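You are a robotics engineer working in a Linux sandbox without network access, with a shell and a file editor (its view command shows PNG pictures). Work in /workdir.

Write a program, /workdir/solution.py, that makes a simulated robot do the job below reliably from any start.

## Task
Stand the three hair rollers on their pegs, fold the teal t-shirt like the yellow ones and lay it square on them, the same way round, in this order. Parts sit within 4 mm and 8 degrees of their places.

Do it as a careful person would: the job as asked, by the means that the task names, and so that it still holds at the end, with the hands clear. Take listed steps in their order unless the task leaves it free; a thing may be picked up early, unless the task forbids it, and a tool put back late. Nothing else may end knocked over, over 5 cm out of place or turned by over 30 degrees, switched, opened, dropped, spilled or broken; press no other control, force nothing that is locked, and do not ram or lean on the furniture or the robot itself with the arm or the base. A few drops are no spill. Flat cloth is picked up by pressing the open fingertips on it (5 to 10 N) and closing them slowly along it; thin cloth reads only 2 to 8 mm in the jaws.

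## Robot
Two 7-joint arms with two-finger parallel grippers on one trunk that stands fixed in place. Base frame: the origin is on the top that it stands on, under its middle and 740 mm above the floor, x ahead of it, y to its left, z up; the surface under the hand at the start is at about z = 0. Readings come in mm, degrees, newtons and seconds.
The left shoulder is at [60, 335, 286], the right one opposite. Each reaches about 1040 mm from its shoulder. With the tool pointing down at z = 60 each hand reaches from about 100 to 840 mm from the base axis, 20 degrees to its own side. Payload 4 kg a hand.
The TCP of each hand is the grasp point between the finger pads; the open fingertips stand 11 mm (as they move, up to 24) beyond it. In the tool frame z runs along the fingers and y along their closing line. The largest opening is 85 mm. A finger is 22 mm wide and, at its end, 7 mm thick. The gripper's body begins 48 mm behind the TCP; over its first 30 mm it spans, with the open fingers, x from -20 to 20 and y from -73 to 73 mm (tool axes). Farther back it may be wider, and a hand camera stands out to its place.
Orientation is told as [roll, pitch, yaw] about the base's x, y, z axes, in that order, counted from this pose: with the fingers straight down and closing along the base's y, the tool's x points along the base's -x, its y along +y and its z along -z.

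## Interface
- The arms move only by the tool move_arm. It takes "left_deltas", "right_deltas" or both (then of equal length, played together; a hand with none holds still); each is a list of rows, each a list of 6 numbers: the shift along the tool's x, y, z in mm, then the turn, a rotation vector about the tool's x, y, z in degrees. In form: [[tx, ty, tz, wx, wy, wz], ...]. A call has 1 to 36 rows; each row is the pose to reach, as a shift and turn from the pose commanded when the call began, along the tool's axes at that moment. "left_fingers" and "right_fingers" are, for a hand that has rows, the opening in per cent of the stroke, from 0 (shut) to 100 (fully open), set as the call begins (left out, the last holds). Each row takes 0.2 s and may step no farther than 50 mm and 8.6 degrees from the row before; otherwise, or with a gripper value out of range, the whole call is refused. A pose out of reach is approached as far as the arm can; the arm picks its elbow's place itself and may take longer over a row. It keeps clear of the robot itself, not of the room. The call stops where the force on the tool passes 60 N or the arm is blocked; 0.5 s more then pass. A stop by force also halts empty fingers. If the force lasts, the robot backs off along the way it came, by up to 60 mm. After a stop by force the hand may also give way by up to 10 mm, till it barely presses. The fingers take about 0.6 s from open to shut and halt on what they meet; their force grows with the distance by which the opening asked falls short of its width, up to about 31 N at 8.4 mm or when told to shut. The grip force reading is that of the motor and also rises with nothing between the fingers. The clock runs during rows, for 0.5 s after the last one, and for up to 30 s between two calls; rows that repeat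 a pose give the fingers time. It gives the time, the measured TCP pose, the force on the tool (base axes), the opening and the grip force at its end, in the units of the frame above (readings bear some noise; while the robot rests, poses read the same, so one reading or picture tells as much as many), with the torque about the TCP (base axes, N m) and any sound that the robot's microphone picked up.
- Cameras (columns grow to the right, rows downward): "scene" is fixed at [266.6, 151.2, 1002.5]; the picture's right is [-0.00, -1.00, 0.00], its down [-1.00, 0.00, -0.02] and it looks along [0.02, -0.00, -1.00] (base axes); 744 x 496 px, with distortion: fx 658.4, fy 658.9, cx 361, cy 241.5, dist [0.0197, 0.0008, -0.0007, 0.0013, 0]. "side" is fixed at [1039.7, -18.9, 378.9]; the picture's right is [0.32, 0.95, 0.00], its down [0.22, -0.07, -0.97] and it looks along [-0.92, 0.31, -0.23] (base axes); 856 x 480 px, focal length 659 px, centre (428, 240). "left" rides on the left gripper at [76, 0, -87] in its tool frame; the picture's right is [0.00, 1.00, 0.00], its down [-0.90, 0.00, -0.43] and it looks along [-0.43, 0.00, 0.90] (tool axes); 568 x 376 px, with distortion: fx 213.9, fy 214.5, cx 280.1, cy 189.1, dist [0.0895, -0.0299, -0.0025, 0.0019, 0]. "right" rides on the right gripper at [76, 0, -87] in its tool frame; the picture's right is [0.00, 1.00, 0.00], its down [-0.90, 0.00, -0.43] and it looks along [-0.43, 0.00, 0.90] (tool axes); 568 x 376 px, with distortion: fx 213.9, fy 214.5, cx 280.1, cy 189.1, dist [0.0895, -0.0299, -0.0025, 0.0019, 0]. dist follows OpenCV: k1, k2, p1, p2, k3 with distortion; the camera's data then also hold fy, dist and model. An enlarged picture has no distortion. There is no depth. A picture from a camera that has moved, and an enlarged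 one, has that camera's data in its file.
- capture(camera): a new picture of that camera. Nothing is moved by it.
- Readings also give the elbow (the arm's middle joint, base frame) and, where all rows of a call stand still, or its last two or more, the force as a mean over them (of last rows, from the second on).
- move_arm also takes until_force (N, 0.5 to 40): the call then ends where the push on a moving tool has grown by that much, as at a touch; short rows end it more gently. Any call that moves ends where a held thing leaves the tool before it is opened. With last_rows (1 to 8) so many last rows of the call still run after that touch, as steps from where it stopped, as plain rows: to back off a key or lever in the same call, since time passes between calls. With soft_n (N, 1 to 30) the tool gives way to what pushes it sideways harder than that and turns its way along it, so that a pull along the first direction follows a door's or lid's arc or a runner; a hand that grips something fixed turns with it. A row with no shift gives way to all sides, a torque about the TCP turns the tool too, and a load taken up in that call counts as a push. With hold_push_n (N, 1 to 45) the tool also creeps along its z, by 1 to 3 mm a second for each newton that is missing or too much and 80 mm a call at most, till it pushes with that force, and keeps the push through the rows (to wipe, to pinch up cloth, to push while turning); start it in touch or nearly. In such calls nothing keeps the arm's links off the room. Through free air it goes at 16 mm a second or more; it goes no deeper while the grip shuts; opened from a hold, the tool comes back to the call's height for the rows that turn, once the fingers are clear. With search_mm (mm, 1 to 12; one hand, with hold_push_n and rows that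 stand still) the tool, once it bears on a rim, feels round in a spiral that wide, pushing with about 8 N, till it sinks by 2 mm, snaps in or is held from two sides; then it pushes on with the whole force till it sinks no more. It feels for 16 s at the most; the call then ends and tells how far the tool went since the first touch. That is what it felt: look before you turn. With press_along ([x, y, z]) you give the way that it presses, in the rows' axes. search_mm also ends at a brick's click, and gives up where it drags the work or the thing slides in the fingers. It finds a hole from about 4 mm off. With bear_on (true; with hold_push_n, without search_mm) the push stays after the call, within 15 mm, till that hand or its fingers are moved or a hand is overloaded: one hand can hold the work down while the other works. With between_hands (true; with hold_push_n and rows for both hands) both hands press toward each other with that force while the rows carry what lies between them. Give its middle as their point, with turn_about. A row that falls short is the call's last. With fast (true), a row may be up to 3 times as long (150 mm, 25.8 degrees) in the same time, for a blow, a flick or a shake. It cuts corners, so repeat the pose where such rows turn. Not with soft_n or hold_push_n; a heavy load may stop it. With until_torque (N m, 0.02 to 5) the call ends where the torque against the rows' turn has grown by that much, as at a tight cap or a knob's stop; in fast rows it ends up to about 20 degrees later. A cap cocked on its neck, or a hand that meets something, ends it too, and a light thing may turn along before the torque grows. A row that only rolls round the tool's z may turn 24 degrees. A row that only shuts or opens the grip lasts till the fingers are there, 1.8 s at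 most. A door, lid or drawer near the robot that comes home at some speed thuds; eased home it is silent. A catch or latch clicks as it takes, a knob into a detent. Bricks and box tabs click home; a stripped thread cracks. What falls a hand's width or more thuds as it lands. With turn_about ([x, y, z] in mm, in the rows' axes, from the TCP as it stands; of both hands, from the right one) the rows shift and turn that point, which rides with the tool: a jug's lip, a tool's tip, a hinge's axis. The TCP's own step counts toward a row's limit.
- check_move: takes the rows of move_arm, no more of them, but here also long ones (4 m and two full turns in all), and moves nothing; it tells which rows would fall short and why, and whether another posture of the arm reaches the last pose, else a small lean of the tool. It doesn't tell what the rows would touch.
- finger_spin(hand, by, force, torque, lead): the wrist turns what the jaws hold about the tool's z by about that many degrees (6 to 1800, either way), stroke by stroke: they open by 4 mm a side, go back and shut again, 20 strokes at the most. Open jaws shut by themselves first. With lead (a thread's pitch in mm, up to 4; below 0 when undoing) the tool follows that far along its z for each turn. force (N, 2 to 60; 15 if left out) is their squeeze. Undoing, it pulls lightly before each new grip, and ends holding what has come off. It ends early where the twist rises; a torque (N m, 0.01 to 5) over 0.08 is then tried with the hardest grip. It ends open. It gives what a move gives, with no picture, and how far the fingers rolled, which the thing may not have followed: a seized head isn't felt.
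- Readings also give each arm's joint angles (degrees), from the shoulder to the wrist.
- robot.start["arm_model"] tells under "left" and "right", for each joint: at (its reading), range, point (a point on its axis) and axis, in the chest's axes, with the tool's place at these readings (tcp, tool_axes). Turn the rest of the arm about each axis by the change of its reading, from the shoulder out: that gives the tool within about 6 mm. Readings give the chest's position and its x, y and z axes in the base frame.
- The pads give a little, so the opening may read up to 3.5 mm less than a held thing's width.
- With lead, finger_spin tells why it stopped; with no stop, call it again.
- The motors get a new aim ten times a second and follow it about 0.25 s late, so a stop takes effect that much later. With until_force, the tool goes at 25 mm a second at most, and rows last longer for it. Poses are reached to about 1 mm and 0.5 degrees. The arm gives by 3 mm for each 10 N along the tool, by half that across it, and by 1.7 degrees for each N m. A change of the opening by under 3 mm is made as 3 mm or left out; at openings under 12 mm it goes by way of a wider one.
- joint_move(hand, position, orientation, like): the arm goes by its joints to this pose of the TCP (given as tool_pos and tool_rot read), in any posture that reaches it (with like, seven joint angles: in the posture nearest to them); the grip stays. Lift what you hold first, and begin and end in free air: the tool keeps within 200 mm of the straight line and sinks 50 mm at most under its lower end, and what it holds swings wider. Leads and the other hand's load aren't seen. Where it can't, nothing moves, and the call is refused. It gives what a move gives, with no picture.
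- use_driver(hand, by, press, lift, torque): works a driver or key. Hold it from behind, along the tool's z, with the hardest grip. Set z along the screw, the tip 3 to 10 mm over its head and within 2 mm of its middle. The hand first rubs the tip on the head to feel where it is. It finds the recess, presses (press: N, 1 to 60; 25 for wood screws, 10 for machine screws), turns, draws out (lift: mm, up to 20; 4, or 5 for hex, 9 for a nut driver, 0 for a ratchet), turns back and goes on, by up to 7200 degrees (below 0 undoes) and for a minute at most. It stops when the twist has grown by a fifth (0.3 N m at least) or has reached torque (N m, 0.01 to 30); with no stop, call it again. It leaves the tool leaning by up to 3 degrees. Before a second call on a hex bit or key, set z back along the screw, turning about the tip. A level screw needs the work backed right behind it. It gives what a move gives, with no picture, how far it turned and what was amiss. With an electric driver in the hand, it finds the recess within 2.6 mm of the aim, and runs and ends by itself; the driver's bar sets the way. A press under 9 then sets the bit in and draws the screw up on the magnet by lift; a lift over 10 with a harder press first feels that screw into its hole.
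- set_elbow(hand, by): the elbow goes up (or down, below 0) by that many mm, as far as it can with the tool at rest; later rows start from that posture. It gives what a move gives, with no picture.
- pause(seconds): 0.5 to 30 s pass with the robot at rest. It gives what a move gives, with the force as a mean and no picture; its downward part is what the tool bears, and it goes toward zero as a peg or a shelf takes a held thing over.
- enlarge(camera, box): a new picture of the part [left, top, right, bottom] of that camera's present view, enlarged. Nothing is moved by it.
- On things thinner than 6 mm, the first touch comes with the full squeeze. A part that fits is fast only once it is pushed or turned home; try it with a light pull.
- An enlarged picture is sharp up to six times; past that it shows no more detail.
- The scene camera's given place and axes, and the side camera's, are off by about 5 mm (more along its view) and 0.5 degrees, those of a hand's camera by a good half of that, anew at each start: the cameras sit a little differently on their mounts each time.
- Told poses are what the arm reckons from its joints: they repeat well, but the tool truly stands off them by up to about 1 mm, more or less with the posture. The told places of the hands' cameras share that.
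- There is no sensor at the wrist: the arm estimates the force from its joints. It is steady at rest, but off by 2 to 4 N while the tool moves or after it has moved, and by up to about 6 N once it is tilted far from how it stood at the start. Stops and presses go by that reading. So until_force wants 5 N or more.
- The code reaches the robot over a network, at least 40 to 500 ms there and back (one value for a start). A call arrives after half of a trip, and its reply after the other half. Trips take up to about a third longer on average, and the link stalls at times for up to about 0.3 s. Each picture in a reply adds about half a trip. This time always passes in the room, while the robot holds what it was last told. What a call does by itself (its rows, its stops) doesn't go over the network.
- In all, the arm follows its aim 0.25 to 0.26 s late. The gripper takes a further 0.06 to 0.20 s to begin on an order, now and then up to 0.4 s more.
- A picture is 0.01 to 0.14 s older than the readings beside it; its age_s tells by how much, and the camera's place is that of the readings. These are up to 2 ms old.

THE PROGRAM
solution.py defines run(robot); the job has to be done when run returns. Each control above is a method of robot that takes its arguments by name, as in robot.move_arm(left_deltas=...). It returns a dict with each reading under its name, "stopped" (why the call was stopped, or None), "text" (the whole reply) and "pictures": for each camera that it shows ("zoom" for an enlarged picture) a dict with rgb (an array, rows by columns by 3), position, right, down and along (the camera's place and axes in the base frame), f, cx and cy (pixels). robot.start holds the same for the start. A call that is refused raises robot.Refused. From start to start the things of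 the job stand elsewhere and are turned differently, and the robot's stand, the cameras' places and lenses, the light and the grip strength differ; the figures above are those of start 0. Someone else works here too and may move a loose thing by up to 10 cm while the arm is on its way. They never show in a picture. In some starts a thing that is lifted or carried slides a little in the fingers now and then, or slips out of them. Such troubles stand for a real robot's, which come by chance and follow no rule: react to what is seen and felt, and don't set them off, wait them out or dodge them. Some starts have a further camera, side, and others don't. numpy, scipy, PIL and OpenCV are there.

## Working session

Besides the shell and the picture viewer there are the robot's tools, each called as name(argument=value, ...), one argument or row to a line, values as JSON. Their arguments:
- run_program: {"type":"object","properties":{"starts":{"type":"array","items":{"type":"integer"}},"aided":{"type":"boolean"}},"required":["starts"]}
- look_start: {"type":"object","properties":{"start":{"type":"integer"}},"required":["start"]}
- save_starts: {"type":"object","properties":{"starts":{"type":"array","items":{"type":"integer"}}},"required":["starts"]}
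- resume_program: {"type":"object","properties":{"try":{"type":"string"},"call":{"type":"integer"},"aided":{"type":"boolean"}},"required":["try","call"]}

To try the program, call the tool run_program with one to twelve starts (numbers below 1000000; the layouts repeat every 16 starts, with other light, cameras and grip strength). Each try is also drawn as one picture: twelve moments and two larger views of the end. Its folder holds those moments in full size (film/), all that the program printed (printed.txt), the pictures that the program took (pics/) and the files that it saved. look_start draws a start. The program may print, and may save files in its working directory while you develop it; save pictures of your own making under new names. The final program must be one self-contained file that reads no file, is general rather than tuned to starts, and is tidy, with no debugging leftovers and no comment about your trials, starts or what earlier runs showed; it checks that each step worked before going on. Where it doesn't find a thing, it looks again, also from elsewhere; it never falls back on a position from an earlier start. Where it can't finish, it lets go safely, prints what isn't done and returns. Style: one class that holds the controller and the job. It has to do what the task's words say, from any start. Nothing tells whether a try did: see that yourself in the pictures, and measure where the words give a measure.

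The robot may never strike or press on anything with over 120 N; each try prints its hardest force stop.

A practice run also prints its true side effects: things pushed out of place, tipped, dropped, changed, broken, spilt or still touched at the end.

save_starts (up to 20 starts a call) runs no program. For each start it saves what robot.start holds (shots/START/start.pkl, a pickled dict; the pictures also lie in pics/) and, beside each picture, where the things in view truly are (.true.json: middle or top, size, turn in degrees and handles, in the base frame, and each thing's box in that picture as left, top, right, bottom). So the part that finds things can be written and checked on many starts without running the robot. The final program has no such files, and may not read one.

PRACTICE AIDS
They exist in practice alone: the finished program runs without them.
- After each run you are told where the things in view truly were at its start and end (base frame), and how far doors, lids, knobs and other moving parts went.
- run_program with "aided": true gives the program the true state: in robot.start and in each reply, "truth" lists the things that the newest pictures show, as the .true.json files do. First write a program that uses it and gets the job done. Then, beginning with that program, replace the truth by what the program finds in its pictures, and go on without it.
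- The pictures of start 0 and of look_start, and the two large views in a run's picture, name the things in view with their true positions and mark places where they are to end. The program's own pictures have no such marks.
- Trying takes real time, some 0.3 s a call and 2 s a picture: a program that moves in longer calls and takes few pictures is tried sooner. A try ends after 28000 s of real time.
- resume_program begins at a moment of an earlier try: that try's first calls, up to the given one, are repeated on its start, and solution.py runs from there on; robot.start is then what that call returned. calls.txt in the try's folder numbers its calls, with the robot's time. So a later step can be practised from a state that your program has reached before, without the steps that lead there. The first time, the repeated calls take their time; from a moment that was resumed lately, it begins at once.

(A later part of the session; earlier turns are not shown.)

```bash
cd /workdir; cat dev/rollers.py dev/cloth.py
```

```text
    # ---- hair rollers

    def circles(self, picture, middle, z, peg=False):
        """The rollers' bores, or the pegs' tops, that lie on the level z round about middle."""
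        steps = np.arange(-260.0, 260.0)
        grid = middle + np.stack(np.meshgrid(steps, steps, indexing="ij"), -1)
        rgb, seen = top_view(picture, z, grid, hand=False)
        rgb = cv2.GaussianBlur(rgb.astype(np.float32), (0, 0), 0.8)
        level = np.log(rgb[..., 1] + 6) if peg else np.log(np.maximum(rgb[..., 0] - rgb[..., 1], 0) + 6)
        inside, outside = (7.0, 11.5) if peg else (12.5, 7.5)

        def ring(image, radius):
            return np.array([cv2.warpAffine(image, np.c_[np.eye(2), radius * along(a)], image.shape,
                                            flags=cv2.INTER_LINEAR | cv2.WARP_INVERSE_MAP) for a in range(0, 360, 24)])
        edges = np.sort(ring(level, inside) - ring(level, outside), 0)
        score = edges[2] + edges.mean(0)
        if not peg:
            score += 0.5 * (ring(level, 13.5) - ring(level, 17.5)).mean(0)
        pink = np.median(ring(chroma(rgb, 0.5)[..., 0].copy(), inside), 0) - self.wood[picture["camera"]][0] > 0.3
        good = (edges[2] > (0.3 if peg else 0.1)) & (pink != peg) & ndimage.minimum_filter(seen, 21, mode="constant")
        found = []
        for i, j in np.argwhere(good & (score == ndimage.maximum_filter(score, 21))):
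            near = np.s_[i - 4:i + 5, j - 4:j + 5]
            weight = np.maximum(score[near] - 0.75 * score[i, j], 1e-9)
            found.append(np.tensordot(weight, grid[near], 2) / weight.sum())
        return found

    def facing(self, hand, point):
        """The yaw with which the hand's camera looks outwards over the point."""
        return heading(point - self.shoulder[hand][:2]) - 30

    def look_down(self, hand, point, height, turn=0.0):
        """A picture with the hand's camera right over the point."""
        yaw = self.facing(hand, point) + turn
        self.travel(hand, [*(point + CAMERA_OUT * along(yaw)), height], yaw)
        return self.capture(hand)

    def see_stand(self, picture, near):
        """The stand's three places as (xy, has a roller), or nothing; and the bare pegs in view."""
        pegs = self.circles(picture, near, PEG_TOP, peg=True)
        sites = [(p, False) for p in pegs] + [(p, True) for p in self.circles(picture, near, SEAT + ROLLER_LENGTH)]

        def misfit(three):
            a, b, c = (site[0] for site in three)
            return abs(dist(a, c) - 2 * PEG_PITCH) + 2 * dist((a + c) / 2, b)
        stand = min(itertools.permutations(sites, 3), key=misfit, default=())
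        self.note("stand", stand, stand and misfit(stand))
        return list(stand) if stand and misfit(stand) < 12 else [], [p for p in pegs if dist(p, near) < 160]

    def find_stand(self):
        """Look at the stand from above: where it was last, then at each dark brown block in view."""
        def hints():
            if self.stand:
                yield self.stand[1][0]
            for picture in self.views():
                yield from self.blobs(self.mask(picture, "brown", SEAT), 3000, 20000)[:2]
        for hint in hints():
            for _ in range(2):
                hand = self.nearer_hand(hint)
                picture = self.look_down(hand, hint, 270)
                stand, pegs = self.see_stand(picture, hint)
                if stand:
                    self.stand = stand
                    return hand, picture
                if not pegs:
                    break
                hint = np.mean(pegs, 0)
        raise RuntimeError("the roller stand was not found")

    def loose_pink(self, picture):
        """Pink blobs, less the rollers that are on the stand."""
        pink = self.mask(picture, "pink", 35.0)
        eye = np.asarray(picture["position"])
        for place, taken in self.stand:
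            for z in np.arange(SEAT, SEAT + ROLLER_LENGTH + 1, 15.5) if taken else ():
                spot = eye[:2] + (place - eye[:2]) * (eye[2] - 35) / (eye[2] - z)
                pink &= np.linalg.norm(GRID - spot, axis=-1) > 28
        return self.blobs(pink, 350, 9000)

    def standing_rollers(self, picture, near):
        seated = [project(picture, [[*p, SEAT + ROLLER_LENGTH]]) for p, taken in self.stand if taken]
        return [p for p in self.circles(picture, near, BOARD + ROLLER_LENGTH)
                if all(dist(project(picture, [[*p, BOARD + ROLLER_LENGTH]]), q) > 14 for q in seated)]

    def calibrate(self, hand, roller):
        """The roller seems to move as the hand turns round it, by as much as the camera sits off its told place."""
        first = tool_axes(self.pose[hand])[:2, :2]
        again = self.standing_rollers(self.look_down(hand, roller, 165, -130), roller)
        shift = min((p - roller for p in again), key=np.linalg.norm, default=None)
        if shift is not None and np.linalg.norm(shift) < 22:
            self.camera_shift[hand] = np.r_[np.linalg.solve(first - tool_axes(self.pose[hand])[:2, :2], shift), 0]
            self.note("camera", self.camera_shift[hand])

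    def upright(self, point, yaw, lean):
        """A pose that leans about the jaws' closing line only, towards the side of the hand's camera."""
        return np.r_[point, -lean * along(yaw), yaw]

    def inward_lean(self, hand, point, yaw):
        """The least such lean with which the elbow bends far enough for a point close to the shoulder."""
        rel = np.asarray(point, float) - self.shoulder[hand]
        leans = np.radians(np.arange(0, 41))
        span = np.linalg.norm(rel + 310 * np.c_[np.outer(np.sin(leans), along(yaw)), np.cos(leans)], axis=1)
        return float(np.argmax(np.r_[span[:-1] > 260, True]))

    def take_roller(self, hand, roller, peg):
        """Grip the standing roller near this place; gives the lean that it is held with, or None."""
        for attempt in range(4):
            loose = self.standing_rollers(self.look_down(hand, roller, 165), roller)
            self.note("loose", loose)
            if not loose:
                return None
            before, roller = roller, min(loose, key=lambda p: dist(p, roller))
            if dist(before, roller) < 25:
                if hand in self.camera_shift or attempt > 1:
                    break
                self.calibrate(hand, roller)
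        others = [p for p in loose if p is not roller] + [p for p, _ in self.stand]
        yaw, grip = self.facing(hand, roller), BOARD + GRIP_HEIGHT

        def crowding(turn):
            pads = [roller + side * 36 * along(yaw + turn + 90) for side in (-1, 1)]
            return abs(turn) / 20 + sum(max(48 - dist(p, q), 0) for p in others for q in pads)
        yaw += min(range(-90, 21, 10), key=crowding)
        lean = max(self.inward_lean(hand, [*peg, SEAT + GRIP_HEIGHT], self.facing(hand, peg)),
                   self.inward_lean(hand, [*roller, grip], yaw))
        self.move({hand: [self.upright([*roller, z], yaw, lean) for z in (135, 100)]}, step=70, turn=16, rest=1, jaws={hand: 50})
        if self.move({hand: self.upright([*roller, grip], yaw, lean)}, step=16, rest=1):
            self.move({hand: self.pose[hand]}, rest=3, jaws={hand: 21})
            if 24 < self.reply[hand + "_grip_width"] < 34 and self.move({hand: self.pose[hand] + [0, 0, 110, 0, 0, 0]}, step=40):
                return lean
        self.let_go([hand], 50, 90)
        return None

    def seat_roller(self, hand, peg, lean):
        """Carry the held roller to the bare peg, look at that once more, and push the roller down over it."""
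        for _ in range(3):
            yaw = self.facing(hand, peg)
            if not self.move({hand: self.at(hand, [*(peg + CAMERA_OUT * along(yaw)), 175], yaw)}, step=40, rest=1):
                break
            pegs = self.circles(self.capture(hand), peg, PEG_TOP, peg=True)
            self.note("pegs", pegs)
            before, peg = peg, min(pegs, key=lambda p: dist(p, peg), default=peg)
            if dist(before, peg) < 25:
                break
        over = [self.upright([*peg, GRIP_HEIGHT + z], yaw, lean) for z in (118, 82)]
        if self.reply[hand + "_grip_width"] > 24 and self.move({hand: over}, step=30, rest=1):
            self.move({hand: self.upright([*peg, GRIP_HEIGHT + SEAT - 4], yaw, lean)}, step=10, until_force=7)
            self.note("depth", self.reply[hand + "_tool_pos"][2] - GRIP_HEIGHT)
            if self.reply[hand + "_tool_pos"][2] - GRIP_HEIGHT > PEG_TOP - 18:
                self.move({hand: self.pose[hand]}, rest=2, hold_push_n=10, search_mm=7,
                          press_along=[float(v) for v in -tool_axes(self.pose[hand])[2]])
                self.adopt_measured(hand)
                self.note("depth after search", self.reply[hand + "_tool_pos"][2] - GRIP_HEIGHT)
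        self.let_go([hand], 46, 80)

    def do_rollers(self):
        for _ in range(12):
            hand, picture = self.find_stand()
            bare = [p for p, taken in self.stand if not taken]
            if not bare:
                return
            peg = min(bare, key=lambda p: dist(p, self.shoulder[hand][:2]))
            hints = self.standing_rollers(picture, peg) or next(
                filter(None, map(self.loose_pink, itertools.chain([picture], self.views()))), None)
            if not hints:
                raise RuntimeError("a hair roller was not found")
            lean = self.take_roller(hand, min(hints, key=lambda p: dist(p, peg)), peg)
            if lean is not None:
                self.seat_roller(hand, peg, lean)
        raise RuntimeError("not all hair rollers are on their pegs")

    # ---- cloth: basic moves

    def outward_yaw(self, hand, point):
        """The yaw that leaves the wrist untwisted at this point."""
        return heading(np.subtract(point[:2], self.shoulder[hand][:2])) - 180

    def lead(self, ways, yaws=None, speed=80.0, **options):
        """Lead the hands through their lists of points, in step with each other; the cloth has to stay in those that hold it."""
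        count = max(map(len, ways.values()))
        lines = {h: self.line(h, list(way) + [way[-1]] * (count - len(way)), (yaws or {}).get(h)) for h, way in ways.items()}
        done = self.move(lines, step=speed, turn=max(8.0, speed / 5), **options)
        if not all(map(self.holds, self.holding)):
            raise Lost("the shirt slipped out")
        return done

    def holds(self, hand):
        return 0.6 < self.reply[hand + "_grip_width"] < 30

    def pinch(self, grips, opening=36.0, z=0.0):
        """Pinch up the cloth; grips gives for each hand the place and the yaw."""
        down = {h: self.level(h, [*p, z + 23], yaw) for h, (p, yaw) in grips.items()}
        for pose in down.values():
            lean = np.radians(pose[3:5])
            pose[:3] += [*(-13 * lean), 23 * np.cos(np.hypot(*lean)) + 11 * np.sin(np.hypot(*lean)) - 23]
        self.move({h: [*self.line(h, [[*p, z + 130]], yaw), down[h] + 26 * UP] for h, (p, yaw) in grips.items()},
                  step=110, turn=22, jaws={h: opening for h in grips})
        self.move(down, step=13)
        self.move({h: [self.pose[h] + k * UP for k in (1.2, 2.4, 3.6)] for h in grips}, jaws={h: 0 for h in grips})
        self.holding |= set(grips)
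        return all(self.holds(h) for h in grips)

    def release(self, hands, opening=50.0, rise=0.0):
        """Open the jaws and draw back along the fingers."""
        back = {h: np.r_[-tool_axes(self.pose[h])[:, 2], 0, 0, 0] for h in hands}
        self.holding -= set(hands)
        self.move({h: [self.pose[h] + k * back[h] for k in (0.5, 1, 2 + rise / 4, 2 + rise)] for h in hands},
                  step=100, jaws={h: opening for h in hands})

    def tip(self, mask, direction, inset=16.0):
        """A place just inside the cloth's farthest tip in this direction, and the heading that leads inwards from it."""
        points = GRID[mask]
        if len(points) < 300:
            raise Lost("the shirt is not in view")
        reach = points @ direction
        end = points[reach > reach.max() - 4].mean(0)
        inward = unit(points[np.linalg.norm(points - end, axis=1) < 50].mean(0) - end)
        return end + inset * inward, heading(inward)

    def take_tip(self, hand, view, direction):
        """Look at the cloth from the point of view, and pinch its farthest tip in this direction."""
        for inset in (16, 24):
            if dist(self.pose[hand][:3], view) > 10:
                self.lead({hand: [[*self.pose[hand][:2], max(self.pose[hand][2], 220)], view]}, {hand: -180}, 110, rest=1)
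            place, inward = self.tip(self.see_shirt(hand), direction, inset)
            if self.pinch({hand: (place, self.near_yaw(hand, place, inward, self.outward_yaw(hand, place)))}):
                return
            self.release([hand], 70, 60)
        raise Lost("the tip of the shirt was missed")

    def hang_and_pass(self, hand):
        """Let the shirt hang from the hand, draw its low end over the table and take that with the other hand."""
        other, left = OTHER[hand], hand == "left"
        start, end = np.array([[340.0, 10.0], [510.0, 440.0]] if left else [[410.0, 250.0], [320.0, -220.0]])
        park, view = ([360, -300, 380], [400, -10, 340]) if left else ([450, 490, 400], [440, 230, 340])
        self.lead({hand: [[*self.pose[hand][:2], max(self.pose[hand][2], 250)], [*start, 680]],
                   other: [[*self.pose[other][:2], max(self.pose[other][2], 330)], park]},
                  {hand: self.outward_yaw(hand, start), other: -180}, jaws={other: 85})
        top = self.pose[hand]
        self.move({hand: [top - 80 * UP, top, top, top - 80 * UP, top]}, step=140, turn=25, rest=2)
        self.lead({hand: [[*(start + s * (end - start)), z] for s, z in ((0.06, 590), (0.7, 330), (1, 310))], other: [park, park, view]},
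                  {hand: self.outward_yaw(hand, end)}, 55)
        self.take_tip(other, view, unit(start - end))

    def stretch(self, x=480.0, span=320.0):
        """Hold the shirt up taut between the hands; gives how far apart they are then."""
        span = min(span, dist(self.pose["left"][:3], self.pose["right"][:3]))
        self.lead({h: [[*self.pose[h][:2], max(self.pose[h][2], 220)], [x, 150 + side * span / 2, 470]] for h, side in zip(HANDS, (1, -1))},
                  {"left": -195, "right": -150})
        self.lead({h: [[x, 150 + side * 315, 470]] for h, side in zip(HANDS, (1, -1))}, speed=30, until_force=6)
        span = dist(self.pose["left"][:3], self.pose["right"][:3])
        self.note("span", span)
        return span

    def find_diagonal(self, hand):
        """Pass the shirt's low end from hand to hand until it is held by a hem corner and the opposite sleeve."""
        for turn in range(7):
            self.hang_and_pass(hand)
            if turn:
                span = self.stretch(span=440)
                if span > 515:
                    return span
            self.lead({"left": [[450, 300, 400]], "right": [[420, 40, 400]]})
            self.release([hand], 70)
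            hand = OTHER[hand]
        raise Lost("the shirt's corners were not found")

    def unfold(self, mask):
        """Bring the heap to lie open on the bench, with the collar towards the robot."""
        points = GRID[mask]
        middle = points.mean(0)
        place, inward = self.tip(mask, unit(points[np.linalg.norm(points - middle, axis=1).argmax()] - middle), 20)
        hand = self.nearer_hand(place)
        self.pinch({hand: (place, self.near_yaw(hand, place, inward, self.outward_yaw(hand, place)))})
        half = self.find_diagonal(hand) / 2 - 12
        self.lead({"left": [[500, 150 + half, 400], [350, 325, 220], [220, 250, 110]],
                   "right": [[500, 150 - half, 400], [350, -170, 230], [185, -205, 130]]}, speed=45)
        tail = self.tip(self.see_shirt("scene"), along(0))[0]
        near = "left" if tail[1] < 120 and tail[0] > 390 else "right"
        self.release([near], 70)
        if near == "right":
            self.lead({"left": [[220, 240, 190]]})
        self.take_tip(near, [450, 170, 380] if near == "left" else [480, 60, 380], along(0))
        span = self.stretch(400, 300)
        if not 335 < span < 420:
            raise Lost("the sleeve was missed")
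        hem = 462.0
        sleeve = hem - np.sqrt((span - 10) ** 2 - 100 ** 2)
        out = 30 if near == "right" else 100
        ways = {near: [self.work(u, sleeve + shift, z) for u, z, shift in
                       ((-300, 560, out), (-260, 520, out), (-60, 370, 15), (140, 250, 0), (130, 175, 0), (70, 130, 0), (-25, 42, 0))],
                OTHER[near]: [self.work(u, hem + shift, z) for u, z, shift in
                              ((-300, 460, out), (-260, 420, out), (-60, 270, 15), (140, 150, 0), (130, 80, 0), (100, 70, 0), (60, 38, 0))]}
        self.lead({h: way[:1] for h, way in ways.items()}, {h: self.outward_yaw(h, way[0]) * 0.5 - 90 for h, way in ways.items()}, 60, rest=2)
        self.capture("side")
        self.lead({h: way[1:] for h, way in ways.items()}, {h: -175 for h in HANDS}, 40)
        self.release(HANDS, 40, 90)
```

```bash
cd /workdir; cat dev/fold.py dev/devtools.py dev/x3.py dev/x4.py dev/mk.sh dev/sheet.py dev/look.py
```

```text
    # ---- cloth: seeing it on the table

    def survey(self, z=4.0):
        """The shirt's outline on the map, from two looks of the left hand."""
        teal, rgb, best = np.zeros(GRID.shape[:2], bool), np.zeros(GRID.shape[:2] + (3,), np.uint8), np.full(GRID.shape[:2], np.inf)
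        ways = {h: [[*self.pose[h][:2], max(self.pose[h][2], 230)], p] for h, p in zip(HANDS, ([410, 130, 400], [330, -300, 380]))}
        self.lead(ways, {h: -180 for h in HANDS}, 110, rest=1, jaws={h: 85 for h in HANDS})
        for point in (None, [250, 110, 300]):
            if point:
                self.travel("left", point, -180)
            picture = self.capture("left")
            view, seen = top_view(picture, z)
            slant = np.linalg.norm(GRID - picture["position"][:2], axis=-1) / picture["position"][2]
            better = seen & (slant < best)
            teal[better], rgb[better], best[better] = self.mask(picture, "teal", z)[better], view[better], slant[better]
        teal = ndimage.binary_fill_holes(largest(ndimage.binary_closing(teal, iterations=3)))
        self.seen_rgb = rgb
        return teal

    def fit_shirt(self, mask, limit=300.0):
        """The frame [x, y, heading, shortening] of the flat shirt that fits the mask best, its side on the left folded at limit."""
        u, v = (a.ravel() for a in np.meshgrid(np.arange(-270, 271, 9.0), np.arange(4, 490, 9.0)))
        inside = np.array([cv2.pointPolygonTest(OUTLINE.astype(np.float32), p, False) > 0 for p in zip(u, v)]) & (u < limit)
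        u, v = u[inside], v[inside]
        field = cv2.GaussianBlur(np.where(mask, 1, -1).astype(np.float32), (0, 0), 2.5)

        def cost(frame):
            return -sample(field, place(frame, u * self.outwards(frame), v * frame[3])).mean() * frame[3] + 3 * (frame[3] - 0.97) ** 2
        middle = GRID[mask].mean(0)
        starts = sorted((np.r_[middle - place(f, u.mean() * self.outwards(f), 0.95 * v.mean()), f[2], 0.95]
                         for f in np.outer(np.arange(0, 360, 10), [0, 0, 1])), key=cost)
        fits = [optimize.minimize(cost, s, method="Nelder-Mead", options=dict(
            initial_simplex=s + np.vstack([np.zeros(4), np.diag([20, 20, 8, 0.04])]), xatol=0.3, fatol=1e-4)) for s in starts[:6]]
        frame = min(fits, key=lambda fit: fit.fun).x
        outline = place(frame, np.minimum(OUTLINE[:, 0], limit) * self.outwards(frame), OUTLINE[:, 1] * frame[3])
        model = polygon(outline)
        overlap = (model & mask).sum() / (model | mask).sum()
        self.note("fit", frame[:3], frame[3], overlap)
        self.show(self.seen_rgb, mask, lines=[outline])
        return frame, overlap

    def outwards(self, frame):
        """1 if the frame's heading leads away from the robot, else -1."""
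        return 1 if along(frame[2]) @ along(self.bench[2]) > 0 else -1

    def border(self, mask, start, direction):
        """Where the cloth ends, going from a place on it in this direction."""
        way = start + np.outer(np.arange(0, 300), direction)
        return way[np.argmin(np.r_[mask[cell(way)][:-1], False])]

    # ---- cloth: folding

    def work(self, u, v, z):
        return [*place(self.bench, u, v), z]

    def pair(self, near, span, rows, middle=250.0):
        """Ways for two hands that hold the shirt along the bench; each row is u, height and a shift away from the robot."""
        return {h: [self.work(u, middle + end * span / 2 + out, z) for u, z, out in rows] for h, end in ((near, -1), (OTHER[near], 1))}

    def lift_side(self, mask, frame, turn=False):
        """Lift the shirt by both ends of the fold line on the right, and draw that taut; gives its length."""
        axis, side = along(frame[2]), -FOLD * self.outwards(frame)
        hem = self.border(mask, place(frame, side, 150), -axis) + 20 * axis
        top = self.border(mask, place(frame, side, 300), axis) - 22 * axis
        near, far = (hem, top)[::self.outwards(frame)]
        yaw = heading(far - near) - 180
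        self.pinch({"right": (near, yaw), "left": (far, yaw - 180 * turn)}, 32)
        ways = self.pair("right", dist(near, far), [(-100, 430, 50)])
        self.lead({"right": [[*near, 150], *ways["right"]], "left": [[*far, 150], *ways["left"]]},
                  {"right": self.bench[2] - 180, "left": self.bench[2] - 180 - 180 * turn}, 60)
        self.lead(self.pair("right", 500, [(-100, 430, 50)]), speed=20, until_force=5)
        span = dist(self.pose["left"][:3], self.pose["right"][:3])
        self.note("span", span)
        return span - 8

    def lay_sideways(self, near, span, depth=375.0):
        """Draw the shirt, which hangs between the hands, onto the table from the right and let it go."""
        out = 30 if near == "right" else 120
        self.lead(self.pair(near, span, [(-310, depth + 65, out)]), speed=55, rest=3)
        self.lead(self.pair(near, span, [(-270, depth + 25, out - 5), (-110, depth - 140, 15), (60, 70, 3), (FOLD - 6, 34, 0)]), speed=36)
        self.release(HANDS, 40, 90)

    def lay_strip(self, span):
        """Draw the far side of the hanging shirt onto the table and lay the middle back over it, with the near side under."""
        self.lead(self.pair("right", span, [(-200, 440, 30)]), speed=55, rest=3)
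        self.lead(self.pair("right", span, [(-160, 400, 25), (30, 285, 15), (FOLD + 35, 220, 10)]), speed=30, rest=2)
        self.capture("side")
        self.lead(self.pair("right", span, [(FOLD - 20, 215, 5), (30, 185, 0), (-50, 110, 0), (-FOLD + 12, 40, 0)]), speed=26, rest=1)
        self.capture("side")
        self.release(HANDS, 40, 90)

    def fit_box(self, mask, near):
        """The frame (middle, heading near this one), width and length of the rectangle that fits the mask."""
        points = GRID[mask]

        def bounds(h):
            return np.percentile(local(np.array([0, 0, h]), points), [2, 98], axis=1)
        h = min(near + np.arange(-44, 45), key=lambda h: np.diff(bounds(h), axis=0).prod())
        low, high = bounds(h)
        return np.r_[place(np.array([0, 0, h]), *(low + high) / 2), h], *((high - low) / 0.96)

    def move_to_pile(self, mask, pile):
        """Lift the strip by its middle, so that it hangs folded in half, and lay it on the pile."""
        frame, width, length = self.fit_box(mask, self.bench[2])
        collar = np.percentile(local(frame, GRID[mask])[1], 0.3)
        self.note("strip", frame, width, length, collar)
        sides = {"left": 78, "right": -78}
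        grips = {h: (place(frame, u, collar + 242), frame[2] - 270) for h, u in sides.items()}
        self.pinch(grips, 50, 1)
        self.lead({h: [[*p, 150], [*p, 320]] for h, (p, _) in grips.items()}, speed=32)
        self.capture("side")
        self.lead({h: [[*place(pile, u, -135), 320]] for h, u in sides.items()}, {h: pile[2] - 270 for h in HANDS}, 45, rest=3)
        self.move({h: [self.at(h, [*place(pile, u, v), z], None, -tilt * along(pile[2]))
                       for v, z, tilt in ((-120, 285, 0), (-70, 235, 5), (30, 150, 15), (105, 49 + 38, 25))]
                   for h, u in sides.items()}, step=28, rest=1)
        self.capture("side")
        self.release(HANDS, 44, 90)

    def see_pile(self):
        self.lead({"left": [[*self.pose["left"][:2], 330], [400, 300, 380]], "right": [[*self.pose["right"][:2], 330], [370, -220, 380]]},
                  {h: -180 for h in HANDS}, 110, rest=1)
        picture = self.capture("right")
        mask = ndimage.binary_fill_holes(largest(self.mask(picture, "yellow", 45)))
        frame, width, length = self.fit_box(mask, 0)
        self.note("pile", frame, width, length)
        self.show(top_view(picture, 45)[0], mask)
        return frame


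import os, time, pickle, re
_log = open('log.txt', 'a')
def log(*a):
    _log.write(' '.join(str(np.round(x, 1).tolist()) if isinstance(x, np.ndarray) else str(x) for x in a) + '\n'); _log.flush()
_m = re.search(r'start(\d+)', os.getcwd())
START = int(_m.group(1)) if _m else -1
class Spy:
    def __init__(s, robot):
        s.r = robot; s.start = robot.start; s.Refused = robot.Refused; s.n = 0; s.truth = None; s.t = robot.start.get('time', 0); s.things = {}
    def __getattr__(s, name):
        def call(**k):
            t = time.time(); L = getattr(s.r, name)(**k); s.n += 1
            for x in L.get('truth', []) or []:
                if 'teal' in x['name']: s.truth = x
            if 'time' in L:
                hs = [h for h in HANDS if h + '_deltas' in k or k.get('hand') == h]
                n = len(k[hs[0] + '_deltas']) if name == 'move_arm' else 0
                I = lambda v: ','.join('%.0f' % a for a in v)
                log('#%d %s n=%d t=%.1f dt=%.1f real=%.0f' % (s.n, name[:4], n, L['time'], L['time'] - s.t, time.time() - t),
                    *['%s %s F%s w%.1f E%s J%s' % (h[0].upper(), I(L[h + '_tool_pos']), I(L[h + '_contact_force']), L[h + '_grip_width'], I(L[h + '_elbow'][:2]), I(L[h + '_joint angles'])) for h in hs],
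                    (L['stopped'] or '')[:110], *[l[:400] for l in L['text'].split('\n') if re.search('hardest|sound|heard|short|reach', l)])
                s.t = L['time']
            else:
                log('#%d %s %s' % (s.n, name, k.get('camera', '')), *([np.array(s.truth['own_corners'], int), np.array(s.truth['neck'], int), s.truth['lies_open']] if s.truth and name == 'capture' else []))
            return L
        return call
class Dev(Job):
    k = 0
    def capture(self, camera):
        if camera == 'side':
            try: return self.robot.capture(camera=camera)
            except Exception: return None
        self.last = super().capture(camera)
        return self.last
    def note(self, *a):
        def f(x):
            if isinstance(x, np.ndarray): return np.round(x, 1).tolist()
            if isinstance(x, (list, tuple)): return [f(y) for y in x]
            if isinstance(x, (float, np.floating)): return round(float(x), 2)
            return x
        log(*[f(x) for x in a])
    def pinch(self, grips, *a, **k):
        r = super().pinch(grips, *a, **k)
        return r
    def stretch(self, *a, **k):
        span = super().stretch(*a, **k)
        self.robot.capture(camera='scene'); tr = self.robot.truth
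        if tr:
            P = np.array(tr['own_corners'] + [tr['neck']]); N = ['hem1', 'hem2', 'slv?1', 'slv?2', 'neck']
            log('HELD', *['%s=%s(%.0f)' % (h[0], N[np.linalg.norm(P - self.pose[h][:3], axis=1).argmin()], np.linalg.norm(P - self.pose[h][:3], axis=1).min()) for h in HANDS])
        return span
    def zoom(self, camera, point, r=100):
        pic = self.last
        px = project(pic, np.array([[point[0] + a, point[1] + b, 5] for a in (-r, r) for b in (-r, r)]))
        box = [int(v) for v in (*np.maximum(px.min(0), 0), *np.minimum(px.max(0), pic['rgb'].shape[1::-1]))]
        return self.robot.enlarge(camera=camera, box=box)['pictures']['zoom']
    def show(self, rgb, mask=None, marks=(), lines=(), name=''):
        im = np.ascontiguousarray(rgb[..., ::-1]); self.k += 1
        tr = self.robot.truth
        with open('v%02d.pkl' % self.k, 'wb') as f: pickle.dump(dict(rgb=rgb, mask=mask, truth=tr, call=self.robot.n), f)
        px = lambda p: (int((p[1] - MAP_Y[0]) / CELL), int((p[0] - MAP_X[0]) / CELL))
        if mask is not None:
            cv2.drawContours(im, cv2.findContours(mask.astype(np.uint8), cv2.RETR_LIST, cv2.CHAIN_APPROX_NONE)[0], -1, (255, 255, 255), 1)
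        if tr:
            for p, c in zip(tr['own_corners'] + [tr['neck']], [(0, 0, 255), (0, 140, 255), (255, 0, 0), (255, 200, 0), (255, 0, 255)]):
                cv2.circle(im, px(p), 4, c, -1 if p[2] < 70 else 1)
        for p in marks: cv2.drawMarker(im, px(p), (0, 255, 0), cv2.MARKER_CROSS, 10, 1)
        for l in lines: cv2.polylines(im, [np.array([px(p) for p in l])], True, (0, 255, 255), 1)
        im = np.ascontiguousarray(im[::-1, ::-1])
        cv2.imwrite('v%02d.png' % self.k, im)
        log('view', self.k, name)

L, R = HANDS
def run(robot):
    j = Dev(Spy(robot))
    for h in HANDS: j.pose[h][5] = -180; j.adopt_measured(h)
    pile = j.see_pile()
    m = j.survey(); f, q = j.fit_shirt(m, FOLD)
    span = j.lift_side(m, f, True); j.turn_round(span); j.capture('side'); j.lay_sideways(L, span)
    m = j.survey(); f, q = j.fit_shirt(m, FOLD)
    j.lay_sideways(R, j.lift_side(m, f))
    m = j.survey(); f, q = j.fit_shirt(m, FOLD)
    j.lay_strip(j.lift_side(m, f))
    m = j.survey(8); j.show(j.seen_rgb, m); j.capture('side')
    j.move_to_pile(m, pile)
    j.lead({"left": [[*j.pose["left"][:2], 330], [400, 300, 380]], "right": [[*j.pose["right"][:2], 330], [320, -220, 380]]}, {h: -180 for h in HANDS}, 110, rest=1)
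    p = j.capture(R); j.show(top_view(p, 60)[0]); j.capture('side')

L, R = HANDS
def run(robot):
    j = Dev(Spy(robot))
    for h in HANDS: j.pose[h][5] = -180 if j.reply['time'] > 0 else 0; j.adopt_measured(h)
    try:
        m = j.survey(); j.show(j.seen_rgb, m)
        j.unfold(m)
        m = j.survey(); f, q = j.fit_shirt(m, FOLD)
        z = j.zoom(L, place(f, 0, 430 * f[3])); pickle.dump((z, f), open('z1.pkl', 'wb'))
    except Lost as e:
        log('LOST', e); print(e)
#!/bin/bash
cd /workdir; cat dev/core.py dev/rollers.py dev/cloth.py dev/fold.py dev/devtools.py "$1" > solution.py; python3 -m py_compile solution.py && echo built
import sys,glob,cv2,numpy as np,os
# sheet.py RUN views(comma or 'all' or negative) [starts] [scale] [cols]
run=sys.argv[1]; views=sys.argv[2]; starts=sys.argv[3].split(',') if len(sys.argv)>3 and sys.argv[3]!='-' else None
sc=float(sys.argv[4]) if len(sys.argv)>4 else 0.8; cols=int(sys.argv[5]) if len(sys.argv)>5 else 4
ims=[]
for d in sorted(glob.glob(f'/workdir/runs/{run}_*start*'),key=lambda d:int(''.join(c for c in d.split('start')[1].split('_')[0] if c.isdigit()))):
    s=d.split('start')[1].split('_')[0]
    if starts and s not in starts: continue
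    fs=sorted(glob.glob(d+'/v[0-9]*.png'))
    if views!='all':
        sel=[]
        for v in views.split(','):
            if ':' in v: a,b=v.split(':'); sel+=fs[int(a)-1 if int(a)>0 else int(a):int(b) if b else None]
            else:
                i=int(v)-1 if int(v)>0 else int(v); sel.append(fs[i] if -len(fs)<=i<len(fs) else None)
        fs=sel
    for f in fs:
        im=cv2.imread(f) if f else np.zeros((460,660,3),np.uint8)
        if im.shape[:2]==(460,660): im=im[100:410,150:600] if int(s)%16!=8 else im[40:350,40:490]
        else: im=cv2.resize(im,(450,310))
        im=np.clip(im*(130/max(np.percentile(im[...,1],85),40)),0,255).astype(np.uint8)
        im=cv2.resize(im,None,fx=sc,fy=sc,interpolation=cv2.INTER_AREA if sc<1 else cv2.INTER_CUBIC)
        cv2.putText(im,f's{s} {os.path.basename(f)[:-4] if f else ""}',(3,14),0,0.5,(255,255,255),1); ims.append(im)
while len(ims)%cols: ims.append(ims[0]*0)
cv2.imwrite('/tmp/a.png',np.vstack([np.hstack(ims[i:i+cols]) for i in range(0,len(ims),cols)]))
import sys,glob,cv2,numpy as np,os,subprocess
# look.py RUN start [scale] [cols]: top views and side pictures of one try
run,s=sys.argv[1:3]; sc=sys.argv[3] if len(sys.argv)>3 else '0.9'; cols=sys.argv[4] if len(sys.argv)>4 else '4'
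subprocess.run(['python3','/workdir/dev/sheet.py',run,'all',s,sc,cols]); a=cv2.imread('/tmp/a.png')
fs=[f for f in sorted(glob.glob(f'/workdir/runs/{run}_start{s}/pics/*side*.png')) if '/000_' not in f]
w=a.shape[1]//4; ims=[np.clip(cv2.resize(cv2.imread(f)[200:480,:480],(w,w*280//480),interpolation=cv2.INTER_AREA)*1.3,0,255).astype(np.uint8) for f in fs]
while len(ims)%4: ims.append(ims[0]*0)
r=[np.pad(np.hstack(ims[i:i+4]),((0,0),(0,a.shape[1]-4*w),(0,0))) for i in range(0,len(ims),4)]
cv2.imwrite('/tmp/a.png',np.vstack([a]+r))
```

```bash
cd /workdir; python3 dev/sheet.py 019 1,-1 - 0.8 4; ls runs/019_start1 runs/019_start1/pics; cat shots/0/pics/000_scene.true.json | head -120
```

```text
runs/019_start1:
calls.txt
film
film.png
log.txt
pics
printed.txt
solution.py
v01.pkl
v01.png
v02.pkl
v02.png
v03.pkl
v03.png
v04.pkl
v04.png
v05.pkl
v05.png
v06.pkl
v06.png
z1.pkl

runs/019_start1/pics:
000_left.json
000_left.png
000_right.json
000_right.png
000_scene.json
000_scene.png
000_side.json
000_side.png
002_left.json
002_left.png
005_left.json
005_left.png
015_right.json
015_right.png
027_left.json
027_left.png
035_scene.json
035_scene.png
037_scene.json
037_scene.png
040_left.json
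040_left.png
048_scene.json
048_scene.png
050_side.json
050_side.png
056_left.json
056_left.png
058_left.json
058_left.png
059_zoom.json
059_zoom.png
{"time_s": 0.0, "things": [{"name": "roller stand", "centre": [284.0, 369.0, 39.0], "size": [70.0, 165.0, 62.0], "yaw": 103.0, "tilt": 0, "foot_top_z": [8.0, 70.0], "box": [178, 183, 250, 302]}, {"name": "hair roller", "centre": [413.0, 363.0, 39.0], "size": [30.0, 28.0, 62.0], "yaw": 103.0, "tilt": 0, "foot_top_z": [8.0, 70.0], "box": [200, 140, 230, 168]}, {"name": "hair roller", "centre": [429.0, 440.0, 39.0], "size": [30.0, 28.0, 62.0], "yaw": 103.0, "tilt": 0, "foot_top_z": [8.0, 70.0], "box": [144, 128, 179, 157]}, {"name": "hair roller", "centre": [484.0, 393.0, 39.0], "size": [30.0, 28.0, 62.0], "yaw": 103.0, "tilt": 0, "foot_top_z": [8.0, 70.0], "box": [178, 89, 210, 120]}, {"name": "teal t-shirt", "centre": [335.0, 81.0, 35.0], "corners": [[432.0, 79.0, 34.0], [318.0, 204.0, 5.0], [221.0, 111.0, 3.0], [387.0, -4.0, 61.0]], "top_z": 104.0, "own_corners": [[360.0, 21.0, 1.0], [313.0, 72.0, 1.0], [347.0, 187.0, 2.0], [375.0, 105.0, 1.0]], "lies_open": 0.17, "neck": [356.0, 96.0, 78.0], "box": [325, 140, 471, 285]}, {"name": "roller board", "centre": [354.0, 386.0, 4.0], "size": [140.0, 320.0, 8.0], "yaw": 103.0, "tilt": 0, "foot_top_z": [0.0, 8.0], "box": [136, 83, 275, 310]}, {"name": "folded yellow t-shirt", "centre": [375.0, -175.0, 39.0], "size": [215.0, 244.0, 21.0], "yaw": 73.0, "tilt": 0, "foot_top_z": [29.0, 49.0], "box": [521, 109, 665, 272]}, {"name": "folded yellow t-shirt", "centre": [365.0, -175.0, 18.0], "size": [215.0, 244.0, 21.0], "yaw": 70.0, "tilt": 0, "foot_top_z": [6.0, 30.0], "box": [516, 240, 632, 278]}, {"name": "linen board", "centre": [369.0, -176.0, 4.0], "size": [220.0, 270.0, 8.0], "yaw":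 72.0, "tilt": 0, "foot_top_z": [0.0, 8.0], "box": [481, 108, 669, 293]}]}
```

View /tmp/a.png

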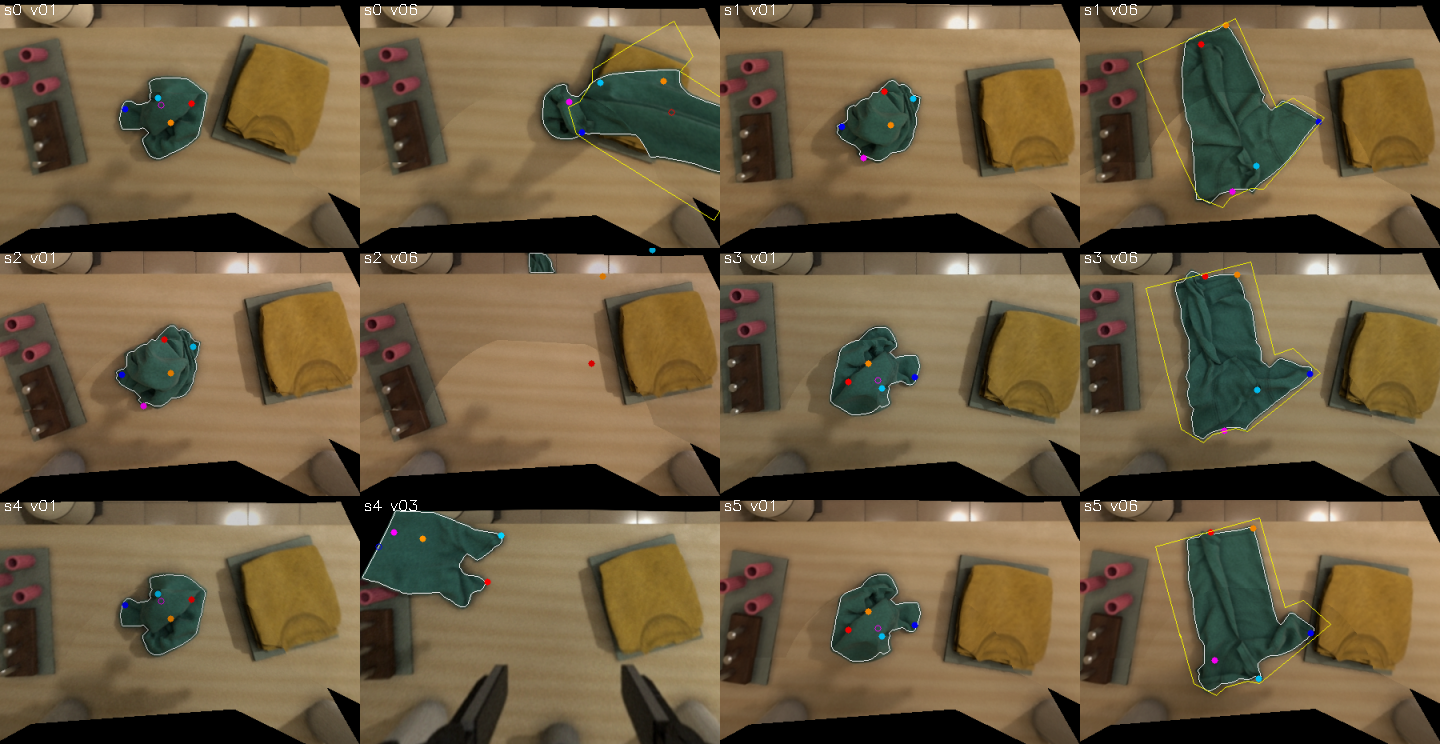

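View /workdir/start0/pics/000_scene.png

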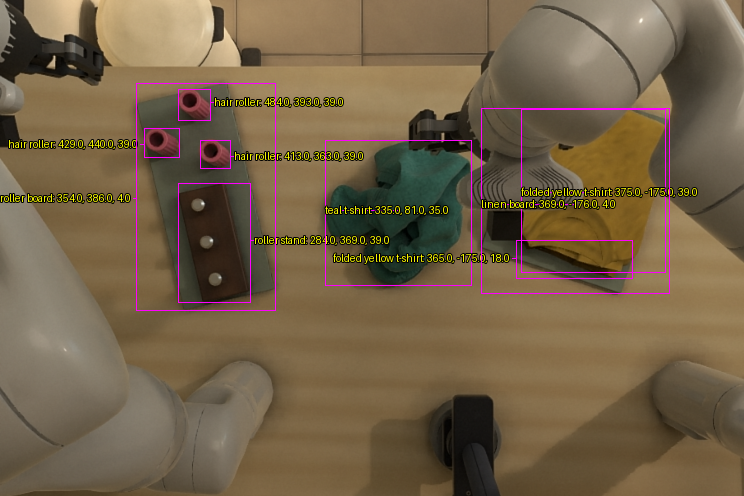

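```bash
cd /workdir; python3 dev/look.py 018 107 0.8 4; cat runs/018_start107/log.txt | cut -c1-260 | head -80
```

```text
#1 move n=7 t=232.7 dt=2.9 real=1 L 399,299,379 F-1,2,0 w85.3 E105,342 J-8,6,-14,87,2,90,-7 R 370,-220,380 F-1,-1,-1 w85.3 E101,-321 J19,6,0,87,0,92,-19 
#2 capture right [[93, 173, 7], [122, -23, 2], [477, -63, 1], [478, 113, 8]] [546, 193, 2] 0.71
pile [326.0, -209.9, 25.0] 198.76 216.84
view 1 
#3 move n=5 t=234.7 dt=2.0 real=1 L 408,129,399 F0,1,0 w85.3 E160,319 J10,14,-27,75,6,93,-36 R 329,-301,380 F1,0,2 w85.3 E94,-329 J11,4,6,90,-0,100,-6 
#4 capture left [[93, 173, 7], [122, -23, 2], [477, -63, 1], [478, 113, 8]] [546, 193, 2] 0.71
#5 move n=3 t=236.3 dt=1.6 real=1 L 249,109,300 F0,2,-1 w85.3 E112,318 J20,8,-33,102,4,81,-54 
#6 capture left [[93, 173, 7], [122, -23, 2], [477, -63, 1], [478, 113, 8]] [546, 193, 2] 0.71
fit [95.9, 121.0, 8.1] 0.96 0.92
view 2 
#7 move n=9 t=241.3 dt=5.0 real=5 L 529,74,48 F-0,2,-0 w32.5 E429,341 J-0,62,-58,85,56,65,104 R 139,19,50 F1,-2,-0 w31.6 E157,-124 J66,33,-14,122,17,26,-86 
#8 move n=2 t=242.3 dt=1.0 real=4 L 529,74,26 F-1,3,8 w32.5 E435,336 J0,64,-56,86,57,62,102 R 139,19,25 F-1,-3,8 w31.9 E159,-102 J68,36,-12,123,19,22,-87 
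#9 move n=6 t=248.9 dt=6.6 real=29 L 528,74,27 F-1,2,3 w3.2 E434,338 J0,63,-56,86,57,62,102 R 139,19,27 F-0,-2,2 w4.3 E157,-103 J68,36,-12,123,19,22,-87 
#10 move n=10 t=251.5 dt=2.6 real=11 L 579,37,429 F-0,1,-2 w2.9 E337,290 J10,42,-66,39,47,102,125 R 190,-13,430 F0,-1,-3 w4.3 E93,-298 J51,6,-19,78,2,98,-63 
#11 move n=4 t=253.2 dt=1.7 real=6 L 596,37,430 F-2,2,-1 w2.9 E339,291 J10,43,-66,38,47,100,127 R 172,-14,430 F4,1,-0 w4.1 E89,-302 J52,6,-20,78,2,99,-66 stopped in row 2 (right hand): the force on the tool changed by as much as was asked; the commanded pose n
span 426.85
#12 move n=13 t=258.0 dt=4.8 real=17 L 198,-1,457 F3,2,-1 w2.9 E-70,104 J-62,-38,-65,72,-40,117,-27 R 610,51,462 F-6,-2,-1 w4.1 E283,-234 J25,36,-29,37,22,83,117 
#13 capture side [[633, 48, 205], [631, 60, 412], [262, 40, 308], [319, -52, 113]] [172, 7, 326] 0.15
#14 move n=9 t=260.6 dt=2.6 real=10 L 274,-213,438 F2,2,-1 w2.9 E51,37 J-91,-43,-98,39,-57,109,-52 R 687,-161,441 F-4,1,-1 w4.1 E303,-316 J5,36,-29,39,21,86,137 
#15 move n=20 t=265.9 dt=5.3 real=24 L 106,181,32 F1,2,1 w2.9 E-33,44 J-75,-45,-129,138,-41,43,-26 R 518,230,34 F-3,-4,1 w4.1 E347,-57 J44,71,-23,38,24,68,101 
#16 move n=5 t=268.7 dt=2.8 real=12 L 116,145,116 F1,2,-0 w40.0 E-57,111 J-65,-35,-117,127,-25,61,-40 R 512,224,125 F-1,0,0 w40.0 E333,-70 J44,64,-24,36,23,76,101 
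#17 move n=11 t=272.9 dt=4.2 real=3 L 411,131,399 F-1,3,-1 w85.3 E100,169 J-109,-22,-111,74,-21,97,-6 R 330,-300,381 F1,-0,-2 w85.3 E91,-307 J47,5,45,91,-2,100,-2 
#18 capture left [[561, 6, 2], [522, 216, 8], [179, 86, 1], [241, -118, 26]] [90, 81, 4] 0.74
#19 move n=3 t=274.5 dt=1.6 real=1 L 251,110,298 F1,1,-1 w85.3 E15,218 J-75,-16,-106,102,-12,83,-28 
#20 capture left [[561, 6, 2], [522, 216, 8], [179, 86, 1], [241, -118, 26]] [90, 81, 4] 0.74
fit [547.7, 141.2, 185.0] 0.97 0.94
view 3 
#21 move n=5 t=277.3 dt=2.8 real=2 L 545,35,48 F-0,3,-0 w32.5 E264,29 J-127,-59,-131,78,-46,64,-3 R 132,-4,49 F0,1,-1 w32.8 E80,-115 J86,31,12,127,-15,24,-57 
#22 move n=2 t=278.4 dt=1.1 real=2 L 545,35,25 F-2,2,6 w32.8 E269,24 J-127,-61,-131,78,-48,62,-2 R 133,-3,26 F0,-0,3 w32.8 E90,-94 J84,34,10,128,-17,19,-55 
#23 move n=6 t=284.9 dt=6.5 real=29 L 545,34,27 F0,2,2 w3.5 E268,24 J-127,-61,-131,78,-48,62,-2 R 132,-3,27 F0,-1,-0 w3.5 E88,-95 J84,34,10,128,-17,20,-56 
#24 move n=10 t=287.6 dt=2.7 real=12 L 590,39,429 F2,2,-2 w3.5 E237,130 J-135,-39,-123,40,-39,99,-18 R 181,-13,430 F-0,0,-4 w3.5 E67,-286 J88,6,23,78,-2,100,-59 
#25 move n=4 t=289.1 dt=1.5 real=6 L 603,40,430 F-1,2,-0 w3.5 E239,131 J-135,-39,-123,40,-40,97,-18 R 168,-14,431 F3,0,-1 w3.5 E66,-292 J90,5,21,79,-1,100,-62 stopped in row 2 (right hand): the force on the tool changed by as much as was asked; the commanded p
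span 438.54
#26 move n=7 t=291.1 dt=2.0 real=7 L 604,-172,440 F1,2,-1 w3.5 E200,78 J-122,-42,-125,40,-47,75,-32 R 176,-224,440 F1,0,-1 w3.5 E55,-521 J87,-27,18,100,10,103,-61 
#27 move n=20 t=295.9 dt=4.8 real=20 L 524,233,34 F-1,0,-0 w2.9 E313,109 J-142,-52,-131,99,-49,52,25 R 96,179,34 F1,-0,-0 w3.2 E86,-54 J86,41,5,107,-24,20,-54 
#28 move n=5 t=298.1 dt=2.2 real=7 L 523,233,127 F0,2,0 w40.9 E270,118 J-138,-44,-124,95,-40,63,18 R 102,157,123 F-2,-2,0 w40.3 E71,-125 J88,29,10,108,-20,31,-57 
#29 move n=9 t=301.1 dt=3.0 real=2 L 409,131,400 F0,3,1 w84.7 E100,172 J-109,-22,-112,74,-20,97,-7 R 329,-300,380 F1,-1,0 w85.3 E93,-311 J41,4,38,91,-2,100,-2 
#30 capture left [[537, 204, 12], [547, -4, 4], [220, -135, 22], [186, 61, 13]] [80, 103, 2] 0.72
#31 move n=3 t=302.6 dt=1.5 real=1 L 249,110,300 F-0,2,-0 w84.7 E22,230 J-77,-14,-110,102,-10,83,-31 
#32 capture left [[537, 204, 12], [547, -4, 4], [220, -135, 22], [186, 61, 13]] [80, 103, 2] 0.72
fit [538.8, 145.4, 186.2] 0.97 0.93
view 4 
#33 move n=5 t=306.0 dt=3.4 real=2 L 526,36,49 F0,2,-1 w31.9 E252,30 J-125,-57,-131,82,-46,62,-4 R 127,-7,49 F-2,-0,0 w32.5 E80,-118 J86,30,11,128,-15,23,-57 
#34 move n=2 t=307.0 dt=1.0 real=2 L 526,36,26 F-2,3,5 w31.9 E259,28 J-126,-59,-133,82,-46,59,-3 R 127,-7,25 F-0,-0,6 w32.5 E89,-95 J84,34,9,128,-16,19,-56 
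#35 move n=6 t=314.4 dt=7.4 real=41 L 526,37,27 F1,3,1 w4.3 E259,27 J-126,-59,-133,82,-46,60,-4 R 128,-6,27 F-0,-1,-1 w4.1 E89,-97 J84,34,9,129,-16,19,-55 
#36 move n=10 t=317.0 dt=2.6 real=11 L 584,37,429 F-1,2,-2 w4.3 E239,131 J-135,-39,-124,38,-38,101,-19 R 186,-12,430 F1,-1,-1 w4.1 E69,-290 J86,5,20,79,-2,98,-59 
#37 move n=4 t=318.8 dt=1.8 real=7 L 603,39,429 F-2,3,-2 w4.3 E243,133 J-136,-39,-124,39,-40,98,-17 R 167,-15,430 F3,-1,-2 w3.5 E68,-294 J87,5,18,79,-1,99,-62 stopped in row 3 (right hand): the force on the tool changed by as much as was asked; the commanded p
span 439.33
#38 move n=5 t=320.4 dt=1.6 real=6 L 592,-63,440 F-1,2,-3 w4.3 E214,103 J-127,-40,-122,39,-44,90,-26 R 163,-115,440 F3,1,-2 w3.5 E59,-402 J85,-10,16,91,3,100,-62 
#39 move n=18 t=324.2 dt=3.8 real=14 L 530,275,221 F0,3,-0 w4.3 E250,163 J-142,-36,-123,87,-31,73,16 R 104,206,229 F1,-1,-2 w3.5 E79,-158 J86,24,8,94,-18,48,-61  right hand out of reach, approached as far as the arm can: row 16 (row 16: the arm would meet the 
#40 capture side [[557, 162, 1], [542, 264, 165], [182, 192, 74], [205, 9, 6]] [75, 194, 109] 0.4
#41 move n=19 t=328.8 dt=4.6 real=16 L 550,37,39 F-0,2,0 w4.3 E271,32 J-128,-59,-133,78,-45,62,-5 R 121,-15,40 F0,1,1 w3.5 E84,-114 J85,31,8,130,-12,19,-60 
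#42 capture side [[555, 162, 1], [561, 46, 0], [192, 77, 5], [204, 7, 1]] [85, 84, 2] 0.55
#43 move n=5 t=331.2 dt=2.4 real=6 L 550,37,132 F0,2,-0 w40.3 E250,52 J-127,-52,-129,73,-40,72,-9 R 121,-16,132 F-0,0,-1 w39.7 E65,-205 J90,17,14,125,-6,38,-65 
#44 move n=7 t=333.8 dt=2.6 real=2 L 411,129,399 F2,2,-1 w85.3 E101,182 J-111,-20,-116,74,-18,96,-9 R 331,-300,379 F1,-1,-1 w85.3 E92,-307 J46,5,45,91,-2,99,-1 
#45 capture left [[553, 161, 1], [553, 44, 2], [192, 78, 5], [203, 8, 1]] [84, 85, 2] 0.56
#46 move n=3 t=336.2 dt=2.4 real=1 L 251,108,299 F-1,4,-2 w85.3 E34,242 J-83,-12,-118,101,-8,82,-34 
#47 capture left [[553, 161, 1], [553, 44, 2], [192, 78, 5], [203, 8, 1]] [84, 85, 2] 0.56
view 5 
#48 capture side [[553, 161, 1], [553, 44, 2], [192, 78, 5], [203, 8, 1]] [84, 85, 2] 0.56
strip [319.9, 95.9, 8.0] 209.99 464.48 -235.67
#49 move n=5 t=339.9 dt=3.7 real=2 L 316,173,49 F2,2,-2 w50.5 E192,157 J-132,-31,-152,132,-36,24,92 R 337,20,49 F-1,-0,0 w49.9 E109,-23 J82,47,48,107,-47,49,-91 
#50 move n=2 t=340.9 dt=1.0 real=3 L 317,173,25 F-0,4,4 w50.5 E220,153 J-136,-34,-157,133,-41,19,96 R 337,21,25 F-0,0,4 w50.5 E119,-14 J81,49,46,107,-50,46,-89 
#51 move n=6 t=347.6 dt=6.7 real=37 L 317,172,29 F1,1,3 w6.1 E214,151 J-135,-34,-156,133,-40,20,96 R 338,21,29 F2,1,3 w6.1 E118,-16 J81,49,46,107,-49,46,-90 
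#52 move n=10 t=350.2 dt=2.6 real=14 L 316,173,320 F-2,5,1 w6.1 E68,262 J-111,-8,-132,98,-5,84,62 R 338,18,320 F4,-4,-4 w6.1 E65,-136 J91,27,64,83,-24,85,-110 
#53 capture side [[326, 161, 77], [364, 2, 94], [332, 19, 120], [337, 92, 127]] [292, 117, 76] 0.11
#54 move n=13 t=353.7 dt=3.5 real=16 L 174,-198,318 F-0,2,-0 w6.1 E50,113 J-92,-31,-147,68,-26,83,8 R 238,-337,319 F1,0,0 w4.9 E113,-275 J53,10,65,108,-3,99,-50 
#55 move n=15 t=357.4 dt=3.7 real=27 L 391,-96,86 F-1,2,-1 w6.1 E256,48 J-128,-54,-150,74,-45,78,53 R 455,-235,86 F0,-2,0 w4.9 E319,-112 J41,53,46,87,-26,78,-55 
#56 capture side [[213, -205, 52], [287, -328, 54], [302, -343, 59], [271, -245, 61]] [206, -236, 49] 0.32
#57 move n=5 t=360.4 dt=3.0 real=12 L 426,-79,169 F0,2,-1 w44.1 E263,75 J-132,-50,-148,65,-42,90,49 R 490,-218,169 F2,-1,-2 w43.5 E313,-129 J40,50,47,74,-23,92,-59 
#58 move n=8 t=363.6 dt=3.2 real=3 L 401,298,380 F1,3,-1 w44.1 E115,206 J-119,-18,-101,85,-16,94,17 R 321,-220,379 F1,-2,-1 w43.5 E92,-293 J57,6,39,90,-3,99,-18 
#59 capture right [[213, -205, 52], [287, -328, 53], [302, -344, 58], [271, -245, 60]] [206, -236, 49] 0.33
view 6 
#60 capture side [[213, -205, 52], [287, -328, 53], [302, -344, 58], [271, -245, 60]] [206, -236, 49] 0.33
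```

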